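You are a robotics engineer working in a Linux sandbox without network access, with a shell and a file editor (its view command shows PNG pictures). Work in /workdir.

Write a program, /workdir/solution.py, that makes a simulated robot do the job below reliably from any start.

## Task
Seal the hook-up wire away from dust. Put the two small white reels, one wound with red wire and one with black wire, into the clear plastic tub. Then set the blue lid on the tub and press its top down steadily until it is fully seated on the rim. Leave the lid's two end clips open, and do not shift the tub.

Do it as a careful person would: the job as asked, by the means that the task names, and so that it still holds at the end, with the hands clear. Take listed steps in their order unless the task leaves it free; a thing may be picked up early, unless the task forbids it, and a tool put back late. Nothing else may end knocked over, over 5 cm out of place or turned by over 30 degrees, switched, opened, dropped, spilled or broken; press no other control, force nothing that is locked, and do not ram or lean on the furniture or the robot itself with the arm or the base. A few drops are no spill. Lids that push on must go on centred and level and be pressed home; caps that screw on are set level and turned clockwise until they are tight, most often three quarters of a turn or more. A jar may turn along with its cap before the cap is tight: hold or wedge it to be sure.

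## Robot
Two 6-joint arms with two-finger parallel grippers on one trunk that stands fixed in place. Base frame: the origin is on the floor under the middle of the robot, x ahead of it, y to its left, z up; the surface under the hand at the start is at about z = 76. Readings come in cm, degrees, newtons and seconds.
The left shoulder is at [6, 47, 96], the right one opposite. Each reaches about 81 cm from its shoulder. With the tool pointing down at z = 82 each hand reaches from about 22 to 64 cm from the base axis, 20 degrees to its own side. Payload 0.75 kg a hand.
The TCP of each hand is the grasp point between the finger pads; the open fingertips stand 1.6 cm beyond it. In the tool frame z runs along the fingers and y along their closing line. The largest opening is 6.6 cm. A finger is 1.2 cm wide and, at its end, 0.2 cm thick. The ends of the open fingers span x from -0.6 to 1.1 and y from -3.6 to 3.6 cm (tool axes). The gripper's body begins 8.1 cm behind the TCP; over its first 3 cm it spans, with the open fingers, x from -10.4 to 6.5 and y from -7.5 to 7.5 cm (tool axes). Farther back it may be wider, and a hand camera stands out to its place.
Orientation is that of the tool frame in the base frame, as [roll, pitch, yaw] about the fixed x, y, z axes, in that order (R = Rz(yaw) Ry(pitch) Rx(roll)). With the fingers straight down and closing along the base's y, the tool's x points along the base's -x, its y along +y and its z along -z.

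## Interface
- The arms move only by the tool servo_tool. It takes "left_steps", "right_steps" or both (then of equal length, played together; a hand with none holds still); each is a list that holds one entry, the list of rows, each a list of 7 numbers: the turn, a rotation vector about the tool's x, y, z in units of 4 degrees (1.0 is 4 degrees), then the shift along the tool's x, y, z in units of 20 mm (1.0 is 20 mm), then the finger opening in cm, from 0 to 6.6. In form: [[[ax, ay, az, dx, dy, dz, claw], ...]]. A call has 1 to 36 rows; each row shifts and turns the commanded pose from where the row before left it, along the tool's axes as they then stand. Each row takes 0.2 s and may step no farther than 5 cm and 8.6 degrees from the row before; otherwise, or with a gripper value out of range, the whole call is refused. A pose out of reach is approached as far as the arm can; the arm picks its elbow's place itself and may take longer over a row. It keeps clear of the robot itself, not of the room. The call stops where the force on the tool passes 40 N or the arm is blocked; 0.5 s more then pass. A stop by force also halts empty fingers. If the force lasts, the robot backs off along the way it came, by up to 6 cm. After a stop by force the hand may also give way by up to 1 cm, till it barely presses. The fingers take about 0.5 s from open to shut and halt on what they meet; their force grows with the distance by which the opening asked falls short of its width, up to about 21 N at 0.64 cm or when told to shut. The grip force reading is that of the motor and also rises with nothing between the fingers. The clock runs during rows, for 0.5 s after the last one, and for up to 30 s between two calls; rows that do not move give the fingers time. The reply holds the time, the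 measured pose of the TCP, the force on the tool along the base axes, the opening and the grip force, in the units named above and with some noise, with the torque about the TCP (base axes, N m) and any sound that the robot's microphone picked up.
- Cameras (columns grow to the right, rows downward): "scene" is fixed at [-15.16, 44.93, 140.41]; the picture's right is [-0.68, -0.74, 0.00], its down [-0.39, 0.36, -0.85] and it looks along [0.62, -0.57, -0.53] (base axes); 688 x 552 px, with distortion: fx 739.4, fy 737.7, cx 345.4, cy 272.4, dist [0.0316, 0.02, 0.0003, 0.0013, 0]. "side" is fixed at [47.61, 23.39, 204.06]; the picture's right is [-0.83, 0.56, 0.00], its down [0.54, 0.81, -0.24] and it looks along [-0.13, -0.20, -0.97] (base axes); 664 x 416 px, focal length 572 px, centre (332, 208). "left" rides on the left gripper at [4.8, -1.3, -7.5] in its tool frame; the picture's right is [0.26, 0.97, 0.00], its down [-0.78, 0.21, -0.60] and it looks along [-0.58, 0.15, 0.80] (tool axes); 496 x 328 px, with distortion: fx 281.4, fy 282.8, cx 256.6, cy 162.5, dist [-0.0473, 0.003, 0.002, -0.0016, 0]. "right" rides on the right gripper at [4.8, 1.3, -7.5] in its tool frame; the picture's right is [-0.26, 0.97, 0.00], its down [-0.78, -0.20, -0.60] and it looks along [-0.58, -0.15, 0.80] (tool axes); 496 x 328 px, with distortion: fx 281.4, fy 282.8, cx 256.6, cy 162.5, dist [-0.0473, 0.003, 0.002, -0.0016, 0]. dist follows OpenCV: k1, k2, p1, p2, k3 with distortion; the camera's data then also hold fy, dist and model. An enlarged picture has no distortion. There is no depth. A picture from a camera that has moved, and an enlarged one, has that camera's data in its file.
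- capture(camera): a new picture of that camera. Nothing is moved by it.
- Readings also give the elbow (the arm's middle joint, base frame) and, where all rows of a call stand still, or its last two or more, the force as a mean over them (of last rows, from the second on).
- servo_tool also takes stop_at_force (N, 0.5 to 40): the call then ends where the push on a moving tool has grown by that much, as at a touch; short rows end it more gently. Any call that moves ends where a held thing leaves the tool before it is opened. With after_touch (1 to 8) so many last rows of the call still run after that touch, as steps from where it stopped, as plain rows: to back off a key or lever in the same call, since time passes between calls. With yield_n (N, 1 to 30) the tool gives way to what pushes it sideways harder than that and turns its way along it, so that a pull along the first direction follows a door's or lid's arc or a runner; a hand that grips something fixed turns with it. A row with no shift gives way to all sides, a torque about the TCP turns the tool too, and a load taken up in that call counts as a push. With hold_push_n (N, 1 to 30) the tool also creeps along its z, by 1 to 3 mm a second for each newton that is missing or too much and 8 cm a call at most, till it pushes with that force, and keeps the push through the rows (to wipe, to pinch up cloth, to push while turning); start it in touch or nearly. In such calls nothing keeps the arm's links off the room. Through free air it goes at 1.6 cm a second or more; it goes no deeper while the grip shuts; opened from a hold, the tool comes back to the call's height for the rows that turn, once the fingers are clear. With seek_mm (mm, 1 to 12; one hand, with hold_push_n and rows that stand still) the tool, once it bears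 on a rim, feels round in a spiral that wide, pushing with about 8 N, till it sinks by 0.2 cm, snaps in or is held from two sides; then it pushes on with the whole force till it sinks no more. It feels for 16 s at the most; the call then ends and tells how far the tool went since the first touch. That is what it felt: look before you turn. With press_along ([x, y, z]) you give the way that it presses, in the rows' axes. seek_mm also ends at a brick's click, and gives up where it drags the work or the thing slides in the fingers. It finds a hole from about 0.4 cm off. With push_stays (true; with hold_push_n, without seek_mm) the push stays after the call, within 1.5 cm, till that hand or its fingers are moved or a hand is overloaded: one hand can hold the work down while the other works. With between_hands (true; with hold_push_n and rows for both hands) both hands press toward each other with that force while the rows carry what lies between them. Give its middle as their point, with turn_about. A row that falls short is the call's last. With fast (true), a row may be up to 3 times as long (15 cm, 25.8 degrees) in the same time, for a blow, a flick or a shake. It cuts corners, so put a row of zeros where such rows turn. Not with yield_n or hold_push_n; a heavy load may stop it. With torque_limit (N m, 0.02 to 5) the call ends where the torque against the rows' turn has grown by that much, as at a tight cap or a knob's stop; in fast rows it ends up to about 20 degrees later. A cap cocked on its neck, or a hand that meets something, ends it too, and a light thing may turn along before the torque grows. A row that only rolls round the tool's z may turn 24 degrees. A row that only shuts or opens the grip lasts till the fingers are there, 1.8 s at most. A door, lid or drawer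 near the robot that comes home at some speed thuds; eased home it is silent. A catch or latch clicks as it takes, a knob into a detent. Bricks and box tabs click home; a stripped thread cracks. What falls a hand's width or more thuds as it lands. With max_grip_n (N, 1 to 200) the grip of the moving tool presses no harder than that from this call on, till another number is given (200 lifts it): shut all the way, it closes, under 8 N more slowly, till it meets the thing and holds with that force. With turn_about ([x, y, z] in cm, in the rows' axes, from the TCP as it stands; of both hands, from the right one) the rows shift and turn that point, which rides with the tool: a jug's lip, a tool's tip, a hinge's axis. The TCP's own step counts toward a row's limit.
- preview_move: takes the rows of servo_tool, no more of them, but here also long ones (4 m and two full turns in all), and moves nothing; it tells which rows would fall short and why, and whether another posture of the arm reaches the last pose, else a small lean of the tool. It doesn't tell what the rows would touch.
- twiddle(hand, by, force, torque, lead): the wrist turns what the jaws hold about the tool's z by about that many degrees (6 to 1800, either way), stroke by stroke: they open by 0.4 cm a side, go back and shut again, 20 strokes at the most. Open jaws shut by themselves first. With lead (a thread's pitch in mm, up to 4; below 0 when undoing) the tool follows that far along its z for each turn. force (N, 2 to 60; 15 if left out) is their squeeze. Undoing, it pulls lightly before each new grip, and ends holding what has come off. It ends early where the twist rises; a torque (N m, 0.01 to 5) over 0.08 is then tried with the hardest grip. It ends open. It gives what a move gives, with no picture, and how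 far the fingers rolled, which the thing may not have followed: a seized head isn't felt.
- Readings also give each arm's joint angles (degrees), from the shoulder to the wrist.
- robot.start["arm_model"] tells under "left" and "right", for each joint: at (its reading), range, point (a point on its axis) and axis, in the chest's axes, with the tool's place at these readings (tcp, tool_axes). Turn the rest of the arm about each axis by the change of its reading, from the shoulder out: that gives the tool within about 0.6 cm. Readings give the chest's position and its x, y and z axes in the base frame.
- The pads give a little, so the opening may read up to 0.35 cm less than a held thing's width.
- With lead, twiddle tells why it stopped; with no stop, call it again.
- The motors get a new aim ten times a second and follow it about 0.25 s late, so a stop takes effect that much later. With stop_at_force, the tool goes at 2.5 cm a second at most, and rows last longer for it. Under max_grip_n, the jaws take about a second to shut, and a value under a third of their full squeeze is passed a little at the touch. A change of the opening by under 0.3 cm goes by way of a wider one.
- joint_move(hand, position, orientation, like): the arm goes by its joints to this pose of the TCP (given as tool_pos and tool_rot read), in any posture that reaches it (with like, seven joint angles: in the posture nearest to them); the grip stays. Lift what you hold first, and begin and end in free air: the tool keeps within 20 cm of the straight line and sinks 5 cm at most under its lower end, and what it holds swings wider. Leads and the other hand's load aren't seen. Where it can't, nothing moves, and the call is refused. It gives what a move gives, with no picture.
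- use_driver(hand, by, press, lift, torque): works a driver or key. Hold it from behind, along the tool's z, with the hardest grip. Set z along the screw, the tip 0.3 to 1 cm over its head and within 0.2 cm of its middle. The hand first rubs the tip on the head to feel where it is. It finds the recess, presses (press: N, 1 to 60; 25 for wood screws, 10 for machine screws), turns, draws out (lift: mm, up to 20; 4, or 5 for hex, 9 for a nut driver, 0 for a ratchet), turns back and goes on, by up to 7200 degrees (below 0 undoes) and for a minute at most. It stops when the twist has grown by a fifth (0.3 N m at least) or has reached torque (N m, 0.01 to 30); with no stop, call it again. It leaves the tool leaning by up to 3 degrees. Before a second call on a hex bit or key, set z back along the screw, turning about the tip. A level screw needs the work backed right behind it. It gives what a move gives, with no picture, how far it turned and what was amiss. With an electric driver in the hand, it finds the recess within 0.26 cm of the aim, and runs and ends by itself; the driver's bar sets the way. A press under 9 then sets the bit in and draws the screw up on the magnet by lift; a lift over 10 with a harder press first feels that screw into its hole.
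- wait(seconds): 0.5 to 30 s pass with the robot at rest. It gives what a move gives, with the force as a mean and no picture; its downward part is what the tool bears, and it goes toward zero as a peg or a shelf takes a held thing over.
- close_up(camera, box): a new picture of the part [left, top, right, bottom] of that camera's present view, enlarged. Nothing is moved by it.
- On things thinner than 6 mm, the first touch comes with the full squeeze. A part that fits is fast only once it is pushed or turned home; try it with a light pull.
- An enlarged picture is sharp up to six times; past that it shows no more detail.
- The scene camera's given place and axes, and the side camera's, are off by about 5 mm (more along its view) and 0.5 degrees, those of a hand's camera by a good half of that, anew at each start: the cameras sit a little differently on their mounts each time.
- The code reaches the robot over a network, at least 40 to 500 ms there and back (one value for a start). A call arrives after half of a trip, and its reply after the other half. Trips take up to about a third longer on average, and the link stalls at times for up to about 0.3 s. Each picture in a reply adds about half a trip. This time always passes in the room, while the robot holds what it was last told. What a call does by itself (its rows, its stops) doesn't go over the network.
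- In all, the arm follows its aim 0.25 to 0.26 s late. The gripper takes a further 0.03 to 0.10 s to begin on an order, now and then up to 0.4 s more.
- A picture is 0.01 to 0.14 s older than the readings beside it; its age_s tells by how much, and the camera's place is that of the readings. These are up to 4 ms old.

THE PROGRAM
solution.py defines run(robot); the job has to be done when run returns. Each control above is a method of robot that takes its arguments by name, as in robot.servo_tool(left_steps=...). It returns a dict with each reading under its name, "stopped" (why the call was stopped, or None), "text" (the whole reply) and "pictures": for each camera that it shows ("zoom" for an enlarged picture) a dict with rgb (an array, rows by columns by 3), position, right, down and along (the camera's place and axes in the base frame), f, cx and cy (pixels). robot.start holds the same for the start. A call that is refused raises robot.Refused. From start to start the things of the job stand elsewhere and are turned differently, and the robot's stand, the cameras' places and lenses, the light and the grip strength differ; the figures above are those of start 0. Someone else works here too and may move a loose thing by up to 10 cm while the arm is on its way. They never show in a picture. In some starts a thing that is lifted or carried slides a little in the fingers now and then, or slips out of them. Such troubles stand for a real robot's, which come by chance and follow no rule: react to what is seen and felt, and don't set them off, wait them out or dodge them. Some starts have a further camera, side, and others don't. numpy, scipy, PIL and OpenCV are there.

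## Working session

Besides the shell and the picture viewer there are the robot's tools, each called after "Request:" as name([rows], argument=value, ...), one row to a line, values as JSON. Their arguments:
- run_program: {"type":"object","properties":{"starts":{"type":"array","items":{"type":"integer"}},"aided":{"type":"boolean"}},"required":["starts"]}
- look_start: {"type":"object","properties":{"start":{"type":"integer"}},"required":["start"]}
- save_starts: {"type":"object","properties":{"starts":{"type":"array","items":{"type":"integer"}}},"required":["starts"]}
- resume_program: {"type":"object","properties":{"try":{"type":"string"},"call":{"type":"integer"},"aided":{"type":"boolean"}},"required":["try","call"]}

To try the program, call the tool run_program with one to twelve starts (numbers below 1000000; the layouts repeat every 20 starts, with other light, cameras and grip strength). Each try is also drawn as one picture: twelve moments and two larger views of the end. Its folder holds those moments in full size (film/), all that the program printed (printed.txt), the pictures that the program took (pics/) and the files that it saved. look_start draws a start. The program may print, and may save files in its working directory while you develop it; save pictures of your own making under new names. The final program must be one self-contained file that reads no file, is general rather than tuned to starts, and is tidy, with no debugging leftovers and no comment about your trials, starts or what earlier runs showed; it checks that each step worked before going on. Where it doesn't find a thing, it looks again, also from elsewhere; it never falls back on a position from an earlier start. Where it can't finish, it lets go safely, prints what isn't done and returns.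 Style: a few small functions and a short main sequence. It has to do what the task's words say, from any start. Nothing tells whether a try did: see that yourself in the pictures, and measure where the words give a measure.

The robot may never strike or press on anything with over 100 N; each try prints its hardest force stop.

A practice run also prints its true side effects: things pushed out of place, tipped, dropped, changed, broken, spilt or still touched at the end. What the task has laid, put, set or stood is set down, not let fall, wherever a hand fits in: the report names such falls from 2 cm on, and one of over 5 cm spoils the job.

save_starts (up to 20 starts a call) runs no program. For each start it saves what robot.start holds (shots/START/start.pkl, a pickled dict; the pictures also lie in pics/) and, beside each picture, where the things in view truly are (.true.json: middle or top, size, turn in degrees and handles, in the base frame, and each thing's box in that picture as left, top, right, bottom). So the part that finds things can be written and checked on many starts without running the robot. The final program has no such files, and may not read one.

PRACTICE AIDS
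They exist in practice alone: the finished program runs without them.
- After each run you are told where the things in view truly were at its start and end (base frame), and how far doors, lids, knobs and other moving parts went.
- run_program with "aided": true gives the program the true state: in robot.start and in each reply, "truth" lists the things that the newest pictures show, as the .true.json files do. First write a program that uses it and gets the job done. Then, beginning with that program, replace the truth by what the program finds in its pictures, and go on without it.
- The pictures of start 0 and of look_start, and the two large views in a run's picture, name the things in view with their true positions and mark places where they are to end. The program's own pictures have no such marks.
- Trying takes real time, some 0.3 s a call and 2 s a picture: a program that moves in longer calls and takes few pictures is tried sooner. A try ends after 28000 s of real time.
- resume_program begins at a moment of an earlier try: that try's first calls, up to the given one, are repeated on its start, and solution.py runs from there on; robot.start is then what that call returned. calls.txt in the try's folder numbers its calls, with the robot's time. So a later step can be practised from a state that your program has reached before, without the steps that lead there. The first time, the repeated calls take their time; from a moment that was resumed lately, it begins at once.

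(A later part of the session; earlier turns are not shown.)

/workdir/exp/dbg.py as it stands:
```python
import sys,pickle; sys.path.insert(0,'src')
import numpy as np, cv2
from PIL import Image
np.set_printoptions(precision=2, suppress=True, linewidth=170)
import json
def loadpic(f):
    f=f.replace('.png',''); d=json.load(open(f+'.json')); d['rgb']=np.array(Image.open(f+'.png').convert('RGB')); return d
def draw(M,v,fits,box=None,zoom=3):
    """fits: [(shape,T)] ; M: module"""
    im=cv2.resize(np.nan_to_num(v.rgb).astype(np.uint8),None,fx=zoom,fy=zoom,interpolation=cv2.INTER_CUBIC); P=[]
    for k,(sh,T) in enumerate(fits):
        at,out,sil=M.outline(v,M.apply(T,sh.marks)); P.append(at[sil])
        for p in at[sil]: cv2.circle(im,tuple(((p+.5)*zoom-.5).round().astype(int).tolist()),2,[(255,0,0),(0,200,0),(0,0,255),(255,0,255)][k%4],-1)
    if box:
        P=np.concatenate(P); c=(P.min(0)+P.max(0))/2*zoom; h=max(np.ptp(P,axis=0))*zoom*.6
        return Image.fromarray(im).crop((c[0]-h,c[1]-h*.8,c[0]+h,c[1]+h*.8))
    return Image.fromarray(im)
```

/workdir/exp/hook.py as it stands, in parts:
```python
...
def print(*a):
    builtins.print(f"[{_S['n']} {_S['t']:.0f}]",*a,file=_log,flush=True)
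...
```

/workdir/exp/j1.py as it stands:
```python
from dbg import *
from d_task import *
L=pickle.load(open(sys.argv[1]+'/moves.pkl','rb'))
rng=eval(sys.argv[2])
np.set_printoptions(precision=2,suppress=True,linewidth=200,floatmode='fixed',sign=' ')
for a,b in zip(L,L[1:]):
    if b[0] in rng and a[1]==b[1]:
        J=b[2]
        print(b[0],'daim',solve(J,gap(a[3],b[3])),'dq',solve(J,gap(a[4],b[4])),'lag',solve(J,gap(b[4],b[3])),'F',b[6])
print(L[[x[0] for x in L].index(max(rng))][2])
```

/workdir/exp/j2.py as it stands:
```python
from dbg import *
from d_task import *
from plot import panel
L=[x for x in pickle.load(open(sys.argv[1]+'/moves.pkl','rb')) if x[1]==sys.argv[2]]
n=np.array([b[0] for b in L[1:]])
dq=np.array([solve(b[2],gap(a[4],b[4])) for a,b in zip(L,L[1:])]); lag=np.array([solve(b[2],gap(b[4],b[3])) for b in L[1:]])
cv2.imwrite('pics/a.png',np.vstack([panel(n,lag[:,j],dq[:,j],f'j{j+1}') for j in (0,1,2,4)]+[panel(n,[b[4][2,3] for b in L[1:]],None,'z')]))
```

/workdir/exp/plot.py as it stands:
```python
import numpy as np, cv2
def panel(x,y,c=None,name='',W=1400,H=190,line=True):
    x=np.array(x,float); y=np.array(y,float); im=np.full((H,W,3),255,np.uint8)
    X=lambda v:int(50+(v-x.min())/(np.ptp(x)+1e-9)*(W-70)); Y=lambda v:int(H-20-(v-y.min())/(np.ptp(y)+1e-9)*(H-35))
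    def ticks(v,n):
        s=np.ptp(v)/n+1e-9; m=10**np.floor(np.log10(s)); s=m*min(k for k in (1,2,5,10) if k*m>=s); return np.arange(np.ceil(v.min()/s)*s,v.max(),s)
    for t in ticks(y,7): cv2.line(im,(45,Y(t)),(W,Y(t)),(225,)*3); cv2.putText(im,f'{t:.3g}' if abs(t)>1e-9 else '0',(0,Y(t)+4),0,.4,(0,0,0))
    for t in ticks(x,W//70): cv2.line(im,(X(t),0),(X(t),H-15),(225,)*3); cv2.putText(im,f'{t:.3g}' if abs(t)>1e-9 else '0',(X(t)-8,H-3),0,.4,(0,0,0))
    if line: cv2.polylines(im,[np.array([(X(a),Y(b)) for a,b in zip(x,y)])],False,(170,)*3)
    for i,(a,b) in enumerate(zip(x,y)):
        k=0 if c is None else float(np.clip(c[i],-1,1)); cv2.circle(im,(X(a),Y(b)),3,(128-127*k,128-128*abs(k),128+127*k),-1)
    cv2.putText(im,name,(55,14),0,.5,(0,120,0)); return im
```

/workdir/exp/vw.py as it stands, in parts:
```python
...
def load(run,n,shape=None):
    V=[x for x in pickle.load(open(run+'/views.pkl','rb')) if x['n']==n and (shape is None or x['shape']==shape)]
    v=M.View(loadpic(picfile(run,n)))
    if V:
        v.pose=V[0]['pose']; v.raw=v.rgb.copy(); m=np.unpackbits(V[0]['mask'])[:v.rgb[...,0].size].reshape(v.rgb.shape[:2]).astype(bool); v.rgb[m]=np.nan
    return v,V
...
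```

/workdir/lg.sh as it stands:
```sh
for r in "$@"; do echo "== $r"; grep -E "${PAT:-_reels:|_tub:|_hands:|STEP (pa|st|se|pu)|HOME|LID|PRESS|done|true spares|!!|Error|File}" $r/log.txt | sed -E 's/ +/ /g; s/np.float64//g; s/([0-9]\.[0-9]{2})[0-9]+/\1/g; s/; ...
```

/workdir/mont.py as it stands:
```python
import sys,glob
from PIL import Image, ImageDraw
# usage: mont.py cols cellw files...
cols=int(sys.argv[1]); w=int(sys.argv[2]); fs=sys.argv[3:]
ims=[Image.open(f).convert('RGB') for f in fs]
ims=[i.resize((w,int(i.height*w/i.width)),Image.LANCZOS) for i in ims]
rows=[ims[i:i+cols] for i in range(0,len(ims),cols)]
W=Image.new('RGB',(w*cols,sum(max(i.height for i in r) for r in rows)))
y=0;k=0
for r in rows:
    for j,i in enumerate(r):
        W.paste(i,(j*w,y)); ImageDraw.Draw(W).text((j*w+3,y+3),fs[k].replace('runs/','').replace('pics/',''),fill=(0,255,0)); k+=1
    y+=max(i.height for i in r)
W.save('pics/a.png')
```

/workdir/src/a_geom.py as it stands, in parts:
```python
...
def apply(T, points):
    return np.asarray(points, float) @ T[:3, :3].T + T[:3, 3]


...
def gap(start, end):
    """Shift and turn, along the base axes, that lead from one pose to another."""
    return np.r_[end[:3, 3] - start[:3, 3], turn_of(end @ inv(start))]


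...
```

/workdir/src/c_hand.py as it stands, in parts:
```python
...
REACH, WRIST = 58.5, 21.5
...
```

Request:
run_program(starts=[0,2,8], aided=true)

```text
start 0: the program ran to its end; ended at 486 s after 262 calls; force stops 1, the hardest at 40 N; side effects: none; picture: runs/014_start0/film.png
truly, at the start (base frame, cm): red wire reel middle [45.7, -16.0, 77.2], turned -177.0 degrees; spares tub middle [46.2, 3.7, 79.0], turned -75.0 degrees; black wire reel middle [47.9, 18.9, 77.2], turned -9.0 degrees; right lid clip middle [32.0, -4.5, 76.7], turned to 99.9 degrees (shut 0.0, open 100.0); tub lid middle [32.0, 5.0, 76.3], turned -90.0 degrees; left lid clip middle [32.0, 14.5, 76.7], turned to 99.9 degrees (shut 0.0, open 100.0); sponge middle [57.5, 2.5, 76.9]; transmitter bind button middle [62.4, 15.7, 80.2], slid to -0.0 (shut 0.0, open 0.2); steel parts dish middle [62.5, -34.0, 78.1], turned -90.0 degrees; red arming switch middle [63.6, 27.9, 81.4], turned to -22.0 degrees (shut -22.0, open 22.0); green power board middle [70.0, 0.0, 76.2], turned -84.0 degrees
truly, at the end (base frame, cm): red wire reel middle [47.9, 4.4, 77.4], turned 148.0 degrees; spares tub middle [46.8, 1.1, 79.0], turned -76.0 degrees; black wire reel middle [48.6, -1.8, 77.4], turned 80.0 degrees; fourth motor middle [55.5, 42.8, 83.4], turned to 0.0 degrees (shut 0.0, open 360.0); left lid clip middle [44.5, 10.3, 82.3], turned to 100.0 degrees (shut 0.0, open 100.0); right lid clip middle [49.1, -8.1, 82.3], turned to 100.0 degrees (shut 0.0, open 100.0); red arming switch middle [63.6, 27.9, 81.4], turned to -22.0 degrees (shut -22.0, open 22.0); steel parts dish middle [62.5, -34.0, 78.1], turned -90.0 degrees; radio module middle [61.9, 59.5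, 84.4], turned -40.0 degrees
truly, parts that move: right lid clip turns from 0 (shut) to 100 (open) degrees: 99.9 at the start, 79 to 100 on the way, 100 at the end; left lid clip turns from 0 (shut) to 100 (open) degrees: 99.9 at the start, 98 to 100 on the way, 100 at the end; transmitter bind button slides from 0 (shut) to 2 (open) mm: -0 at the start, -0 to -0 on the way, -0 at the end; red arming switch turns from -22 (shut) to 22 (open) degrees: -22 at the start, -22 to -22 on the way, -22 at the end; yaw stick turns from -26 (shut) to 26 (open) degrees: 0 at the start, 0 to 0 on the way, 0 at the end; fourth motor turns from 0 (shut) to 360 (open) degrees: 0 at the start, 0 to 0 on the way, 0 at the end; flux remover spray trigger turns from 0 (shut) to 20 (open) degrees: -0 at the start, -0 to -0 on the way, -0 at the end; throttle stick turns from -26 (shut) to 26 (open) degrees: -26 at the start, -26 to -26 on the way, -26 at the end

start 2: the program ran to its end; ended at 340 s after 191 calls; force stops 0; side effects: none; picture: runs/014_start2/film.png
truly, at the start (base frame, cm): red wire reel middle [45.7, -17.8, 77.2], turned -17.0 degrees; spares tub middle [46.5, 7.6, 79.0], turned -179.0 degrees; black wire reel middle [30.3, 19.8, 77.2], turned 77.0 degrees; left lid clip middle [32.0, 9.5, 76.7], turned to 99.9 degrees (shut 0.0, open 100.0); right lid clip middle [32.0, -9.5, 76.7], turned to 99.9 degrees (shut 0.0, open 100.0); tub lid middle [32.0, 0.0, 76.3], turned -90.0 degrees; transmitter bind button middle [62.4, 10.7, 80.2], slid to -0.0 (shut 0.0, open 0.2); fourth motor middle [55.5, 37.8, 83.4], turned to 0.0 degrees (shut 0.0, open 360.0); red arming switch middle [63.6, 22.9, 81.4], turned to -22.0 degrees (shut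 -22.0, open 22.0); sponge middle [57.5, -2.5, 76.9]; yaw stick middle [68.1, 10.9, 82.3], turned to 0.0 degrees (shut -26.0, open 26.0); transmitter power switch middle [68.3, 16.0, 81.4], turned to -22.0 degrees (shut -22.0, open 22.0); throttle stick middle [68.1, 21.0, 81.9], turned to -26.0 degrees (shut -26.0, open 26.0); radio transmitter middle [71.9, 15.5, 78.3], turned -98.0 degrees
truly, at the end (base frame, cm): red wire reel middle [44.2, 8.4, 77.4], turned -138.0 degrees; spares tub middle [46.6, 7.8, 79.0], turned -178.0 degrees; black wire reel middle [49.8, 7.8, 77.4], turned 40.0 degrees; fourth propeller nut middle [55.5, 37.8, 86.9], turned -90.0 degrees; fourth motor middle [55.5, 37.8, 83.4], turned to 0.0 degrees (shut 0.0, open 360.0); left lid clip middle [37.2, 7.6, 82.3], turned to 100.0 degrees (shut 0.0, open 100.0); tub lid middle [46.6, 7.8, 82.0], turned 1.0 degrees; red arming switch middle [63.6, 22.9, 81.4], turned to -22.0 degrees (shut -22.0, open 22.0); radio module middle [61.9, 54.5, 84.4], turned -40.0 degrees; steel parts dish middle [62.5, -39.0, 78.1], turned -90.0 degrees
truly, parts that move: left lid clip turns from 0 (shut) to 100 (open) degrees: 99.9 at the start, 98 to 100 on the way, 100 at the end; right lid clip turns from 0 (shut) to 100 (open) degrees: 99.9 at the start, 99.9 to 100 on the way, 100 at the end; transmitter bind button slides from 0 (shut) to 2 (open) mm: -0 at the start, -0 to -0 on the way, -0 at the end; fourth motor turns from 0 (shut) to 360 (open) degrees: 0 at the start, 0 to 0 on the way, 0 at the end; red arming switch turns from -22 (shut) to 22 (open) degrees: -22 at the start, -22 to -22 on the way, -22 at the end; yaw stick turns from -26 (shut) to 26 (open) degrees: 0 at the start,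 0 to 0 on the way, 0 at the end; transmitter power switch turns from -22 (shut) to 22 (open) degrees: -22 at the start, -22 to -22 on the way, -22 at the end; throttle stick turns from -26 (shut) to 26 (open) degrees: -26 at the start, -26 to -26 on the way, -26 at the end

start 8: the program ran to its end; ended at 484 s after 307 calls; force stops 5, the hardest at 40 N; side effects: none; picture: runs/014_start8/film.png
truly, at the start (base frame, cm): red wire reel middle [68.3, 44.4, 77.2], turned -48.0 degrees; spares tub middle [61.3, 59.5, 79.0], turned 134.0 degrees; black wire reel middle [45.3, 76.2, 77.2], turned 83.0 degrees; tub lid middle [47.4, 54.4, 76.3], turned -45.0 degrees; left lid clip middle [40.7, 61.2, 76.7], turned to 99.9 degrees (shut 0.0, open 100.0); right lid clip middle [54.1, 47.7, 76.7], turned to 99.9 degrees (shut 0.0, open 100.0)
truly, at the end (base frame, cm): red wire reel middle [63.6, 56.7, 77.4], turned 18.0 degrees; spares tub middle [61.7, 59.3, 79.0], turned 136.0 degrees; black wire reel middle [59.7, 60.0, 77.4], turned 88.0 degrees
truly, parts that move: left lid clip turns from 0 (shut) to 100 (open) degrees: 99.9 at the start, 97.9 to 100 on the way, 100 at the end; right lid clip turns from 0 (shut) to 100 (open) degrees: 99.9 at the start, 99.9 to 100 on the way, 100 at the end; transmitter bind button slides from 0 (shut) to 2 (open) mm: -0 at the start, -0 to -0 on the way, -0 at the end; yaw stick turns from -26 (shut) to 26 (open) degrees: 0 at the start, 0 to 0 on the way, 0 at the end; transmitter power switch turns from -22 (shut) to 22 (open) degrees: -22 at the start, -22 to -22 on the way, -22 at the end; red arming switch turns from -22 (shut) to 22 (open) degrees: -22 at the start, -22 to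 -22 on the way, -22 at the end; throttle stick turns from -26 (shut) to 26 (open) degrees: -26 at the start, -26 to -26 on the way, -26 at the end; fourth motor turns from 0 (shut) to 360 (open) degrees: 0 at the start, 0 to 0 on the way, 0 at the end
```

```bash
cd /workdir && sh lg.sh runs/014_*
```

```text
== runs/014_start0
[0 0] true spares tub [ 46.2 3.7 79. -75. 0. ]
[7 8] STEP stow_reel right
[45 79] STEP stow_reel left
[83 147] STEP set_lid left
[99 179] !! ['stopped in row 10 (left hand): the held thing left the tool'] [-4.0, 5.4, 4.7]
[99 179] close_tub: stopped in row 10 (left hand): the held thing left the tool
[106 187] STEP set_lid left
[133 243] LID [ 0.12 -0.09 -0.18]
[134 246] LID [ 0.08 -0.07 -0.33]
[135 248] LID [ 0.06 -0.23 -0.56]
[136 249] LID [-0.01 -0.02 -0.05]
[141 256] HOME [ 0. 0.14 -0.57 -0.17 1.86 0.57]
[149 274] PRESS ([-1.0, -2.8, 14.7], [46.09, 4.09, 84.45])
[151 279] true spares tub [ 46.4 3.7 79. -75. 0. ]
[151 279] PRESS ([2.8, -5.9, 21.2], [46.12, 4.13, 84.41])
[153 283] PRESS ([-10.0, 6.0, 25.0], [46.12, 4.21, 84.39])
[155 288] PRESS ([-3.7, -2.1, 31.3], [46.14, 4.28, 84.33])
[156 289] true spares tub [ 46.2 3.9 79. -75. 0. ]
[156 289] !! ['stopped in row 4 (left hand): the force on the tool passed its limit at 40 N '] [-4.1, 4.8, -0.5]
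[156 289] close_tub: stopped in row 4 (left hand): the force on the tool passed its limit at 40 N 
[163 298] STEP set_lid right
[175 325] true spares tub [ 46.5 1.9 79. -74. 0. ]
[176 327] true spares tub [ 46.8 1.6 79. -74. 0. ]
[179 330] close_tub: the tub is not where it was
[180 332] !! ['stopped in row 1 (right hand): the held thing left the tool'] [5.9, -1.1, 4.9]
[180 332] close_tub: stopped in row 1 (right hand): the held thing left the tool
[181 334] STEP put_back right
[194 354] true spares tub [ 46.5 1.5 79. -76. 0. ]
[200 363] STEP set_lid left
[231 422] LID [-0.12 -0.02 -0.29]
[232 425] LID [-0.27 -0.19 -0.34]
[233 427] LID [-0.17 -0.31 -0.45]
[234 429] LID [-0. -0.05 -0.02]
[240 436] HOME [-0.13 -0.18 0.39 -2.98 1.48 0.14]
[247 450] true spares tub [ 46.6 1.3 79. -76. 0. ]
[249 456] !! wait ['heard: snap']
[249 456] PRESS ([0.4, -2.3, 15.2], [46.66, 1.31, 84.25])
[251 461] PRESS ([14.7, -18.2, 25.7], [46.64, 1.36, 84.21])
[253 466] PRESS ([-3.7, -1.3, 27.6], [46.62, 1.45, 84.17])
[254 472] true spares tub [ 46.8 1.1 79. -76. 0. ]
[259 478] HOME [ 0.55 0.24 0.16 -0.23 0.05 0.17]
== runs/014_start2
[0 0] true spares tub [ 46.5 7.6 79. -179. 0. ]
[7 8] STEP pass_reel right
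[22 38] !! ['stopped in row 13 (right hand): the held thing left the tool'] [7.4, 6.0, 2.3]
[22 38] stow_reels: stopped in row 13 (right hand): the held thing left the tool
[28 44] STEP pass_reel right
[57 95] STEP stow_reel left
[95 161] STEP stow_reel left
[140 237] STEP set_lid left
[163 285] LID [-0.08 -0.12 -0.01]
[164 289] LID [-0.02 -0.24 0.01]
[165 290] LID [-0.28 0.19 -0.2 ]
[166 292] LID [-0.03 0.07 -0.07]
[171 298] HOME [ 0.13 0.17 0. 0.66 -0.74 -0.07]
[178 312] !! ['heard: snap'] [3.9, -4.3, 14.4]
[179 314] true spares tub [ 46.6 7.8 79. -178. 0. ]
[179 314] PRESS ([3.8, -3.8, 14.4], [46.36, 7.72, 84.08])
[181 319] PRESS ([7.5, -7.7, 21.5], [46.29, 7.78, 84.06])
[183 323] PRESS ([2.5, -4.5, 25.0], [46.25, 7.84, 84.03])
[188 334] HOME [ 0.21 0.15 0.06 0.31 -0.65 -0.18]
== runs/014_start8
[0 0] true spares tub [ 61.3 59.5 79. 134. 0. ]
[7 6] STEP stow_reel left
[16 24] !! ['stopped in row 4 (left hand): the force on the tool passed its limit at 40 N '] [-30.7, -0.2, -0.5]
[16 24] stow_reels: stopped in row 4 (left hand): the force on the tool passed its limit at 40 N 
[18 27] !! ['stopped in row 3 (left hand): the force on the tool passed its limit at 40 N '] [-32.3, 0.2, -4.4]
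[18 27] stow_reels: stopped in row 3 (left hand): the force on the tool passed its limit at 40 N 
[24 33] STEP stow_reel left
[61 91] STEP stow_reel left
[105 155] STEP set_lid left
[131 198] LID [ 0.16 0.04 -0.16]
[132 201] LID [ 0.01 0.06 -0.03]
[133 203] true spares tub [ 61.5 59.5 79. 135. 0. ]
[133 203] LID [-0.06 -0.02 -0.04]
[134 204] true spares tub [ 61.8 59.5 79. 135. 0. ]
[134 204] LID [0.14 0.14 0.13]
[139 209] HOME [-0.03 -0.01 0.36 -0.13 1.49 1.5 ]
[147 223] PRESS ([2.5, 1.4, 14.2], [61.68, 59.67, 84.09])
[149 227] PRESS ([-3.8, 0.3, 18.7], [61.64, 59.64, 84.04])
[151 231] PRESS ([-19.1, -3.2, 22.5], [61.59, 59.58, 84.01])
[153 235] PRESS ([-0.8, 1.8, 31.2], [61.6, 59.56, 83.97])
[154 236] !! ['stopped in row 5 (left hand): the force on the tool passed its limit at 40 N '] [-4.1, -2.7, 1.4]
[154 236] close_tub: stopped in row 5 (left hand): the force on the tool passed its limit at 40 N 
[161 244] STEP set_lid left
[182 276] LID [-0.04 -0.09 -0.24]
[183 279] LID [-0.22 -0.09 0.03]
[184 280] LID [0. 0.11 0.08]
[185 282] LID [0.07 0.29 0.22]
[190 287] HOME [-0.1 0.21 0.34 -0.02 1.57 1.2 ]
[198 302] PRESS ([-6.6, -0.9, 12.2], [62.17, 59.79, 84.12])
[200 306] PRESS ([-8.3, -1.3, 19.6], [62.12, 59.78, 84.08])
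[202 309] PRESS ([-20.2, -4.4, 22.1], [62.05, 59.74, 84.01])
[204 313] PRESS ([-6.3, 0.8, 30.8], [62.06, 59.72, 83.96])
[205 315] !! ['stopped in row 5 (left hand): the force on the tool passed its limit at 40 N '] [-2.2, -1.3, 2.1]
[205 315] close_tub: stopped in row 5 (left hand): the force on the tool passed its limit at 40 N 
[212 323] STEP set_lid left
[223 342] true spares tub [ 61.7 59.3 79. 136. 0. ]
[231 353] LID [0.04 0.1 0.06]
[232 354] LID [-0.04 0. -0.15]
[233 356] LID [-0.13 -0.13 -0.15]
[234 357] LID [-0.03 0.12 0.16]
[239 362] HOME [-0.12 0.13 0.36 -0.01 1.5 0.74]
[245 373] PRESS ([-12.5, -1.3, 11.7], [61.86, 59.6, 84.11])
[247 377] PRESS ([-4.3, -0.1, 22.8], [61.87, 59.57, 84.03])
[249 380] !! wait ['heard: snap']
[249 380] PRESS ([27.1, 5.1, 6.6], [61.94, 59.47, 83.97])
[254 391] HOME [-0.12 0.13 0.36 -0.01 1.5 0.74]
[254 391] close_tub: the left hand did not get where it was sent
[264 409] HOME [ 0.04 0.09 0.09 0.03 -0.28 0.77]
[264 409] close_tub: the left hand did not get where it was sent
[274 426] HOME [ 0.04 0.1 0.09 0.04 -0.27 0.79]
[274 426] close_tub: the left hand did not get where it was sent
[284 444] HOME [ 0.04 0.09 0.09 0.03 -0.27 0.7 ]
[284 444] close_tub: the left hand did not get where it was sent
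[294 461] HOME [ 0.02 0.11 0.09 0.03 -0.28 0.84]
[294 461] close_tub: the left hand did not get where it was sent
[304 478] HOME [ 0.02 0.09 0.09 0.03 -0.27 0.77]
[304 478] close_tub: the left hand did not get where it was sent
[304 478] Not done: the lid is not seated on the tub.
```

```bash
cd /workdir && cat > rg.sh <<'E'
# rg.sh run from to : log lines of a range of calls
awk -v a=$2 -v b=$3 '{n=substr($1,2)+0} n>=a&&n<=b' $1/log.txt | sed -E 's/ +/ /g; s/np.float64//g; s/([0-9]\.[0-9]{2})[0-9]+/\1/g' | cut -c1-${W:-160}
E
sh rg.sh runs/014_start0 124 141; sh rg.sh runs/014_start0 160 180; sh rg.sh runs/014_start8 12 19;  sh rg.sh runs/014_start8 249 256
```

```text
[124 224] true tub lid [ 32. 8.2 88.3 -91. 12. ]
[125 227] true tub lid [ 46. 4. 89.2 -75. 12. ]
[126 229] true tub lid [ 45.8 4.1 86.7 -74. 12. ]
[128 230] find tub 0.97 0.23 0.74 0.33 0.05 [ 45.49 3.03 78.74 -0.04 0.12 105.54] d [-0.1 -0.16 -0.26]
[128 230] align left [-0.68 -0.27 0.07 2.67 -1.19 -3.22] change [ 0.06 0.14 0.28 0.11 -0.03 0.21]
[128 230] find lid 1.00 0.30 0.29 0.29 0.39 [ 45.11 3.63 87.11 -13.71 1.55 -74.65] d [0.08 0.07 1.53]
[129 235] true tub lid [ 45.5 4. 83.2 -74. 5. ]
[131 237] find tub 0.82 0.04 0.14 0.13 0.10 [ 45.37 3.69 79.86 -0.06 -0.06 105.56] d [-0.22 0.49 0.86]
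[131 237] align left [-0.48 -0.76 -0.79 2.66 -1.12 -3.04] change [ 0.2 -0.5 -0.86 -0.02 0.08 0.18]
[131 237] find lid 1.00 0.33 1.00 0.32 0.15 [ 45.24 2.92 82.65 0.03 5.27 -73.89] d [ 0.05 0.01 -0.13]
[133 243] LID [ 0.12 -0.09 -0.18]
[134 246] go short 1 0.15 [ 0.03 0.02 0.35 -0.09 0.13 0.2 ] [ 42.35 12.74 83.11 3.4 -6. -74.14]
[134 246] LID [ 0.08 -0.07 -0.33]
[135 248] go short 1 0.15 [ 0.18 -0.01 0.58 -0.32 -0.15 0.2 ] [ 42.91 12.42 83.01 3.4 -6. -74.14]
[135 248] LID [ 0.06 -0.23 -0.56]
[136 249] LID [-0.01 -0.02 -0.05]
[137 250] grip left 6.6 6.6 [ 42.91 12.42 82.54 3.13 -5.73 -74.26]
[138 253] STEP check_lid left
[139 254] true tub lid [ 46.1 4.2 82.2 -74. 2. ]
[141 256] find lid 0.99 0.99 0.99 0.41 0.99 [ 45.72 3.23 81.56 1.06 1.7 -73.67] d [ 0.13 0.04 -0.57]
[141 256] HOME [ 0. 0.14 -0.57 -0.17 1.86 0.57]
[141 256] STEP press_lid left
[161 298] find tub 1.00 0.32 0.36 0.35 [ 45.43 3.56 78.82 0.05 -0.04 105.5 ]
[162 298] find lid 1.00 0.70 1.00 0.56 [ 46.04 3.56 81.5 0.79 -0.01 105.03]
[163 298] find reel 0.53 0.73 0.47 0.58
[163 298] STEP set_lid right
[165 306] find lid 1.00 1.00 1.00 1.00 0.22 [ 45.53 3.85 82.25 0.52 -1.61 105.4 ] d [-0.51 0.29 0.75]
[169 314] find lid 1.00 1.00 1.00 1.00 0.10 [ 45.61 3.87 82.3 0.51 -1.52 105.35] d [0.08 0.02 0.05]
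[171 318] go short 2 0.2 [ 0.15 -0.05 0.41 0.24 -0.04 -0.13] [ 48.27 -5.9 83.58 14.3 -12.03 104.67]
[174 323] grip right 0.0 4.3 [ 48.2 -5.28 81.87 14.63 -12.3 104.53]
[175 325] true red wire reel [ 47.5 5.1 77.4 149. 0. ]
[175 325] true spares tub [ 46.5 1.9 79. -74. 0. ]
[175 325] true black wire reel [48.3 -1. 77.4 81. 0. ]
[175 325] true tub lid [ 46.4 2.6 84.1 -74. 14. ]
[176 327] true spares tub [ 46.8 1.6 79. -74. 0. ]
[179 330] find tub 0.21 0.29 0.48 0.61 0.76 [43.83 -3.57 78.97 0.08 0.17 19.84] d [-1.61 -7.14 -0.03]
[179 330] close_tub: the tub is not where it was
[180 332] true tub lid [ 45.8 3.1 82.3 -76. 3. ]
[180 332] !! ['stopped in row 1 (right hand): the held thing left the tool; the commanded pose is now the measured one'] [5.9, -1.1, 4.9]
[180 332] close_tub: stopped in row 1 (right hand): the held thing left the tool; the commanded pose is now the measured one
[12 18] find reel 1.00 1.00 0.04 0.13 0.27 [67.12 44.31 78. -0.08 -0.07 -0.01] d [ 0.06 -0.59 0.82]
[13 19] grip left 5.6 5.61 [ 64.19 47.64 87.18 -3.35 -9.23 -39.88]
[15 22] true red wire reel [ 65.9 35.8 77.2 -42. 0. ]
[16 24] !! ['stopped in row 4 (left hand): the force on the tool passed its limit at 40 N (the readings are from after the stop); the commanded pose is now the 
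[16 24] stow_reels: stopped in row 4 (left hand): the force on the tool passed its limit at 40 N (the readings are from after the stop); the commanded pose is n
[18 27] !! ['stopped in row 3 (left hand): the force on the tool passed its limit at 40 N (the readings are from after the stop); the commanded pose is now the 
[18 27] stow_reels: stopped in row 3 (left hand): the force on the tool passed its limit at 40 N (the readings are from after the stop); the commanded pose is n
[249 380] true tub lid [ 61.7 59.3 82. -44. 0. ]
[249 380] !! wait ['heard: snap']
[249 380] PRESS ([27.1, 5.1, 6.6], [61.94, 59.47, 83.97])
[250 385] STEP check_lid left
[251 386] grip left 6.6 6.6 [ 62.37 61.35 88.42 6.09 -5.61 -45.56]
[254 391] HOME [-0.12 0.13 0.36 -0.01 1.5 0.74]
[254 391] close_tub: the left hand did not get where it was sent
```

```bash
cd /workdir && rm -f pics/a.png; python3 exp/j2.py runs/014_start8 left; python3 exp/j1.py runs/014_start8 "[*range(13,21),*range(246,255)]" | head -16 | sed -E 's/ +/ /g'
```

```text
13 daim [-0.00 -0.00 0.00 0.00 -0.00 -0.00] dq [ 0.11 0.47 -0.84 -0.31 0.52 0.19] lag [ 0.08 -0.10 -0.13 -0.02 -0.13 0.10] F [-33.3, -0.9, -4.4]
14 daim [ 2.30 7.19 -10.24 -0.04 3.23 2.53] dq [ 2.39 7.11 -10.20 -0.16 3.39 2.68] lag [-0.00 -0.01 -0.18 0.08 -0.28 -0.05] F [-36.5, 1.2, -1.9]
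15 daim [ 0.46 6.03 -3.39 0.05 -3.10 0.08] dq [ 0.32 6.75 -4.96 0.16 -1.82 -0.03] lag [ 0.13 -0.76 1.43 -0.02 -1.58 0.06] F [-34.5, 0.4, 0.8]
16 daim [-0.03 0.20 0.03 0.01 0.53 -0.02] dq [ 0.10 -0.53 1.40 -0.01 -1.02 0.04] lag [ 0.00 0.00 -0.00 -0.00 0.00 0.00] F [-30.7, -0.2, -0.5]
17 daim [-0.81 -7.12 -1.15 0.03 7.00 -0.35] dq [-0.61 -4.37 -2.04 -0.15 7.09 -0.09] lag [-0.20 -2.75 0.89 0.18 -0.08 -0.27] F [23.9, -0.3, -4.5]
18 daim [ 0.18 1.34 0.38 -0.02 -0.43 0.15] dq [-0.02 -1.26 0.97 0.16 -0.36 -0.10] lag [ 0.00 0.00 -0.00 -0.00 0.00 0.00] F [-32.3, 0.2, -4.4]
19 daim [ 61.18 -49.73 11.34 -5.69 50.87 48.14] dq [ 61.48 -49.30 11.76 -6.36 49.82 48.71] lag [-0.29 -0.38 -0.46 0.66 1.11 -0.50] F [13.6, -5.4, 4.4]
20 daim [-0.00 0.00 -0.00 0.00 0.00 0.00] dq [ 0.32 -0.01 0.04 -0.30 0.20 0.22] lag [-0.60 -0.38 -0.50 0.95 0.90 -0.71] F [9.7, -4.6, 2.2]
246 daim [-0.00 0.88 0.52 0.43 0.08 0.01] dq [-0.06 0.02 0.10 0.28 -0.06 -0.02] lag [ 0.26 3.19 0.77 0.58 0.68 0.17] F [-4.8, -1.1, 21.3]
248 daim [-0.00 0.75 0.44 0.36 0.07 0.01] dq [-0.01 0.18 -0.28 0.18 0.35 -0.06] lag [ 0.28 3.76 1.49 0.77 0.40 0.23] F [-6.8, 0.1, 26.6]
250 daim [-0.05 -3.18 -7.02 -2.62 0.71 -0.49] dq [ 0.10 -3.91 -2.76 -2.34 -1.06 0.02] lag [ 0.16 3.00 -0.49 0.36 1.39 0.02] F [25.0, 4.4, -0.4]
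251 daim [ 0.00 -0.00 0.00 -0.00 -0.00 -0.00] dq [ 0.01 0.02 -0.15 -0.35 0.13 -0.06] lag [ 0.15 2.98 -0.33 0.71 1.26 0.08] F [12.7, 3.0, -4.4]
252 daim [-17.00 -10.53 14.66 21.56 -0.07 -25.01] dq [-17.08 -10.51 14.71 22.25 -0.22 -26.56] lag [ 0.40 2.75 0.46 -1.12 0.97 1.16] F [22.3, 10.8, -1.8]
253 daim [ 0.56 2.98 0.71 -1.71 0.20 1.21] dq [ 0.05 0.96 0.54 -0.83 0.23 0.38] lag [ 0.92 4.93 0.44 -2.00 0.96 2.04] F [-6.5, -1.9, 2.3]
254 daim [ 0.41 -0.05 0.02 -0.21 0.01 0.52] dq [ 0.52 -0.21 0.26 -0.32 -0.21 0.51] lag [ 0.81 5.10 0.20 -1.84 1.19 2.05] F [-3.5, -1.1, 4.2]
[[ 0.34 -0.09 -0.45 0.17 -0.31 -0.00]
```

View /workdir/pics/a.png

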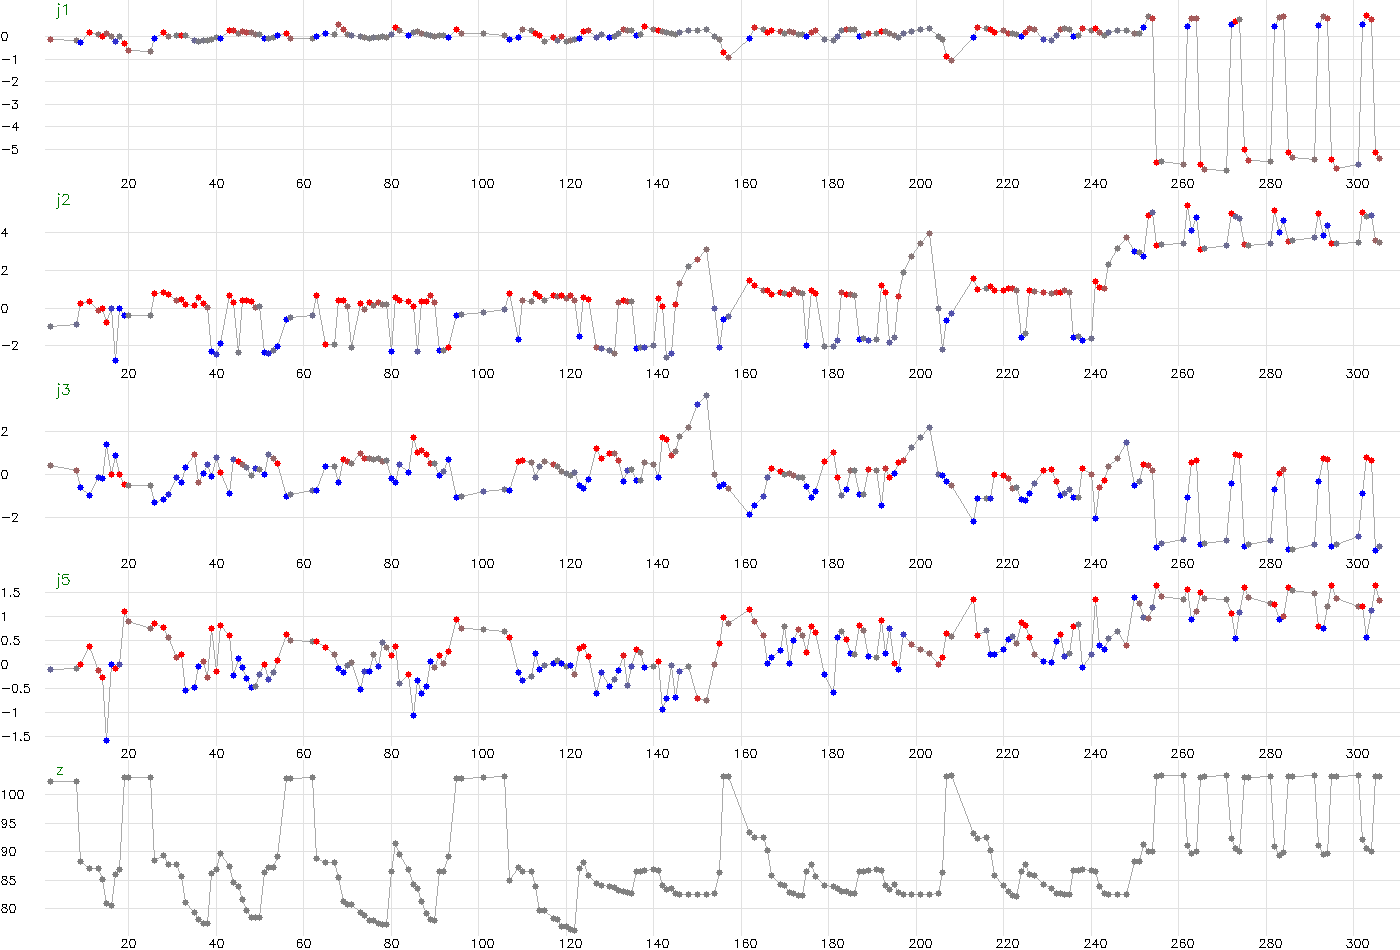

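```bash
cd /workdir && rm -f pics/a.png; python3 exp/vw.py runs/014_start0 128 131 141 169 179 runs/014_start8 130; grep -E "^ *(249|16) " runs/014_start8/calls.txt | cut -c1-300; sh rg.sh runs/014_start8 124 130; sh rg.sh runs/014_start2 156 162
```

```text
16 23.8 s servo_tool
249 380.1 s wait
[124 189] true tub lid [ 61.2 59.5 87.8 -47. 2. ]
[125 190] true tub lid [ 60.7 59.6 85.2 -47. 6. ]
[126 190] find tub 1.00 0.76 0.43 0.40 0.25 [ 60.01 60.06 78.79 -0.06 -0.08 133.82] d [ 0.06 -0.03 -0.21]
[126 190] align left [-1.36 0.05 0.21 -2.37 1.9 -1.14] change [-0.05 0.03 0.21 -0.04 0.07 0.03]
[126 190] find lid 0.94 0.93 0.37 0.37 0.28 [ 59.56 60.15 85.31 -0.98 5. -47.43] d [ 0.09 -0.06 -0.55]
[127 193] true tub lid [ 60.9 59.5 83.3 -45. 7. ]
[129 194] find tub 1.00 0.47 0.33 0.71 0.22 [ 59.92 60.13 79.08 -0.01 -0.02 133.82] d [-0.03 0.04 0.08]
[129 194] align left [-1.33 0.01 0.14 -2.39 1.91 -1.11] change [ 0.03 -0.04 -0.08 -0.02 0.01 0.03]
[129 194] find lid 0.92 0.92 0.39 0.39 0.17 [ 59.5 60.03 83.15 -0.5 6.42 -45.81] d [ 0.03 0.03 -0.57]
[156 273] true tub lid [45.8 7.9 84.8 1. 6. ]
[158 275] find tub 1.00 0.47 0.63 0.45 0.90 [47.4 8.35 78.69 0.05 -0. 1.54] d [ 0.14 0.07 -0.31]
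[158 275] align left [ 0.81 0.86 0.3 1.76 0.03 -1.48] change [-0.14 -0.05 0.31 -0.05 0. -0.06]
[158 275] find lid 0.95 0.47 0.47 0.35 0.33 [46.71 8.41 85.24 3.94 4.7 0.31] d [ 0.11 -0.13 -0.32]
[160 280] true tub lid [46.1 8.1 83.3 2. 4. ]
[161 280] find tub 1.00 0.48 0.58 0.27 0.64 [47.17 8.17 79.18 0. -0.03 1.57] d [-0.09 -0.1 0.18]
[161 280] align left [ 0.91 0.98 0.13 1.75 0.06 -1.57] change [ 0.1 0.12 -0.17 -0. 0.03 -0.09]
[161 280] find lid 0.95 0.94 0.39 0.67 0.54 [46.78 8.73 83.52 2.81 3.55 2.32] d [-0.07 -0.09 0.03]Traceback (most recent call last):
  File "/workdir/exp/vw.py", line 18, in <module>
    n,_,sh=a.partition(':'); v,V=load(run,int(n),sh or None); fits=[]
                                 ~~~~^^^^^^^^^^^^^^^^^^^^^^^
  File "/workdir/exp/vw.py", line 9, in load
    v=M.View(loadpic(picfile(run,n)))
                     ~~~~~~~^^^^^^^
  File "/workdir/exp/vw.py", line 6, in picfile
    return sorted(f for f in glob.glob(run+'/pics/*.png') if '/000_' not in f)[caps.index(n)]
                                                                               ~~~~~~~~~~^^^
ValueError: 130 is not in list
```

View /workdir/pics/a.png

```text
The path /workdir/pics/a.png does not exist. Please provide a valid path.
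```

```bash
cd /workdir && rm -f pics/a.png; python3 exp/vw.py runs/014_start0 131 141 169 179 runs/014_start8 129 139
```

```text
(no output)
```

View /workdir/pics/a.png

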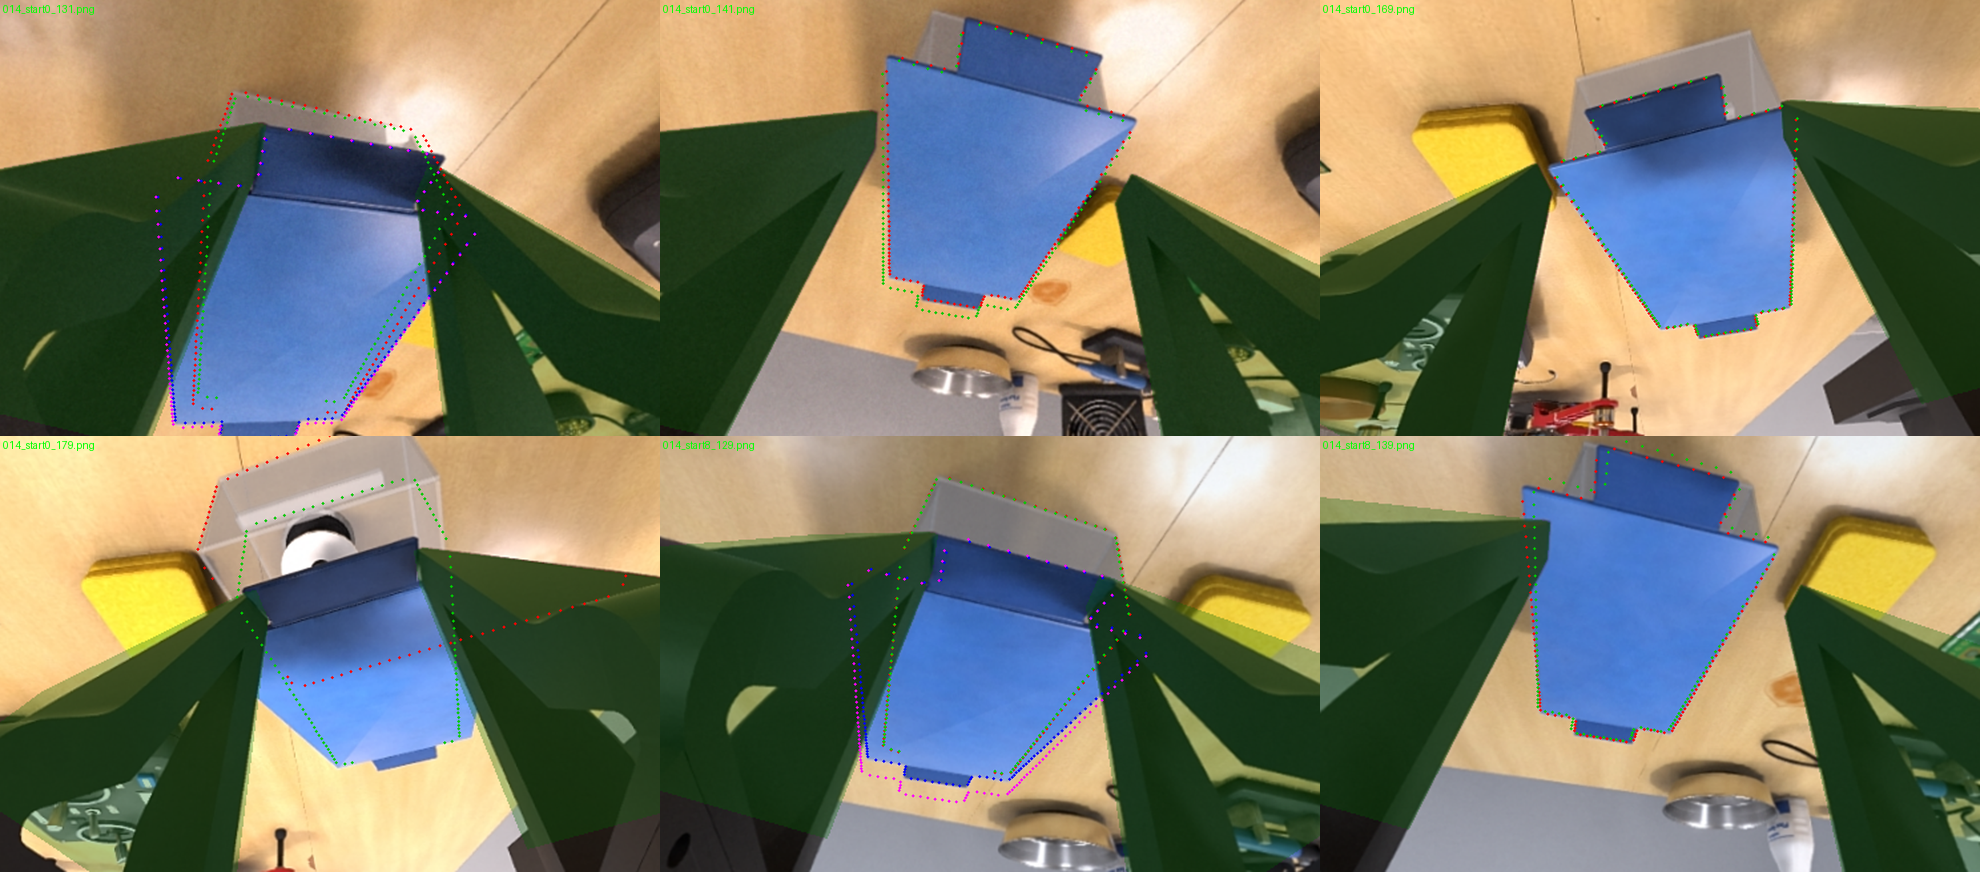

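```bash
cd /workdir && cat > exp/j3.py <<'E'
from dbg import *
from d_task import *
import glob
PL=np.array([[-0.1, -1.7, -0.15, -0.2, -0.35, -0.1], [0.1, 0.45, 0.35, 0.05, 0.05, 0.15]]); ST=np.array([0.4, 1.0, 0.6, 0.5, 0.6, 0.5])
W=np.diag([0.1, 0.1, 0.1, 0.05, 0.05, 0.05]) ** 2
seqs=[]
for r in sys.argv[1:]:
    A=pickle.load(open(r+'/moves.pkl','rb'))
    for side in ('left','right'):
        L=[x for x in A if x[1]==side]; S=[]
        for a,b in zip(L,L[1:]):
            if norm(gap(b[4],b[3]))<1e-6 or norm(gap(b[4],b[3])[:3])>3.2: break
            S.append(dict(J=a[2],J2=b[2],l0=gap(a[4],a[3]),l1=gap(b[4],b[3]),way=gap(a[4],b[4]),go=b[8] is not None,z=b[4][2,3],n=b[0]))
        seqs.append(S)
def dec(J,l): sp=(J*np.ptp(PL,axis=0)**2).T; return sp@solve(J@sp+W,l)
def ev(mk):
    E=[]
    for S in seqs:
        f=mk()
        for s in S:
            if not s['go']: continue
            s['need']=solve(s['J'],s['way']); e=f(s)-s['l1']
            if norm(s['way'][:3])<2.2 and abs(s['need'][1])>.3 and s['z']<86: E.append(e)
    E=np.array(E); return len(E),E.mean(0)[:3],np.sqrt((E**2).mean(0)),abs(E[:,2]).max().round(2)
def A(P=PL,leak=.4):
    def f(s):
        lag=dec(s['J'],s['l0']); need=s['need']
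        return s['l0']+s['J']@(np.clip((1-leak)*lag+leak*np.clip(lag,*P),np.where(need>.2,P[1],P[0]-ST),np.where(need<-.2,P[0],P[1]+ST))-lag)
    return f
def C(g,half):
    # play state + filtered Cartesian offset
    st=dict(s=np.zeros(6),off=np.zeros(6))
    def f(s):
        st['s']=np.where(abs(s['need'])>.2,np.sign(s['need']),st['s']); p=st['off']+s['J']@(st['s']*half)
        n2=solve(s['J2'],s['way']); st['s']=np.where(abs(n2)>.2,np.sign(n2),st['s'])
        st['off']=st['off']+g*(s['l1']-s['J2']@(st['s']*half)-st['off']); return p
    return f
def B(g):
    P=PL.copy()
    def f(s):
        lag=dec(s['J'],s['l0']); need=s['need']; i=((need>0)*1,np.arange(6)); m=abs(need)>.2
        p=s['l0']+s['J']@np.where(m,P[i]-lag,0)
        if norm(s['way'][:3])<12: P[i]+=g*m*(dec(s['J2'],s['l1'])-P[i])
        return p
    return f
print('A',*ev(A))
for e in (0.,.2):
  for leak in (0,.2,.4):
    P=PL.copy(); P[1,1]=e; print('A',e,leak,*ev(lambda:A(P,leak)))
for g in (.3,.5,.7,.9): print('B',g,*ev(lambda:B(g)))
for g in (.5,.8): print('C',g,*ev(lambda:C(g,np.ptp(PL,axis=0)/2)))
E
python3 exp/j3.py runs/013_start0 runs/014_*
```

```text
A 70 [-0.03  0.04 -0.06] [0.18 0.14 0.26 0.33 0.3  0.21] 0.69
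A 0.0 0 70 [0.01 0.03 0.05] [0.18 0.15 0.25 0.31 0.31 0.22] 0.85
A 0.0 0.2 70 [0.01 0.03 0.1 ] [0.17 0.15 0.26 0.32 0.31 0.22] 0.84
A 0.0 0.4 70 [0.02 0.03 0.17] [0.18 0.15 0.32 0.36 0.33 0.21] 0.87
A 0.2 0 70 [ 0.    0.03 -0.01] [0.18 0.15 0.21 0.29 0.29 0.22] 0.64
A 0.2 0.2 70 [-0.    0.03  0.03] [0.17 0.14 0.22 0.3  0.29 0.22] 0.68
A 0.2 0.4 70 [-0.    0.04  0.07] [0.18 0.15 0.27 0.33 0.3  0.21] 0.79
B 0.3 70 [-0.02 -0.01 -0.01] [0.14 0.14 0.24 0.25 0.27 0.2 ] 0.92
B 0.5 70 [-0.03 -0.   -0.02] [0.15 0.14 0.22 0.25 0.27 0.19] 0.85
B 0.7 70 [-0.03 -0.   -0.02] [0.15 0.14 0.21 0.26 0.28 0.19] 0.65
B 0.9 70 [-0.03 -0.   -0.02] [0.16 0.14 0.22 0.27 0.29 0.2 ] 0.65
C 0.5 70 [ 0.04 -0.01  0.35] [0.19 0.17 0.65 0.53 0.55 0.25] 1.84
C 0.8 70 [ 0.07 -0.    0.41] [0.22 0.2  0.82 0.63 0.68 0.25] 2.2
```

```bash
cd /workdir && cat > exp/j4.py <<'E'
from dbg import *
from d_task import *
for r in sys.argv[1:]:
    A=pickle.load(open(r+'/moves.pkl','rb')); s=pickle.load(open(f"shots/{int(r.split('start')[1])%20}/start.pkl",'rb'))
    for side in ('left','right'):
        sh=np.array(s['chest position'])+s['arm_model'][side]['point'][1]
        D=np.array([(norm(apply(x[4],(0,0,WRIST))-sh),norm(x[6])) for x in A if x[1]==side and x[8] is not None])
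        print(r[5:],side[0],' '.join(f'{d}:{D[m,1].max():.0f}' for d in range(48,61) if (m:=(abs(D[:,0]-d)<=.5)).any()))
E
python3 exp/j4.py runs/013_start0 runs/014_*
```

```text
013_start0 l 48:20 50:19 51:19 52:10 55:8 56:24 57:33 59:29
013_start0 r 49:15 50:22 51:16 52:9 53:22 56:30 57:31 58:32 59:28
014_start0 l 48:21 49:22 50:20 51:8 52:19 55:28 56:31 57:36 58:37
014_start0 r 50:20 51:17 52:8 57:30 58:35 59:35 60:27
014_start2 l 48:22 49:21 50:19 51:23 53:22 54:23 55:29
014_start2 r 48:6 49:19 50:19 51:15 55:6 56:27 59:28
014_start8 l 48:12 49:20 50:26 51:26 52:26 54:27 55:33 56:33 57:35 58:30 59:37
014_start8 r 
```

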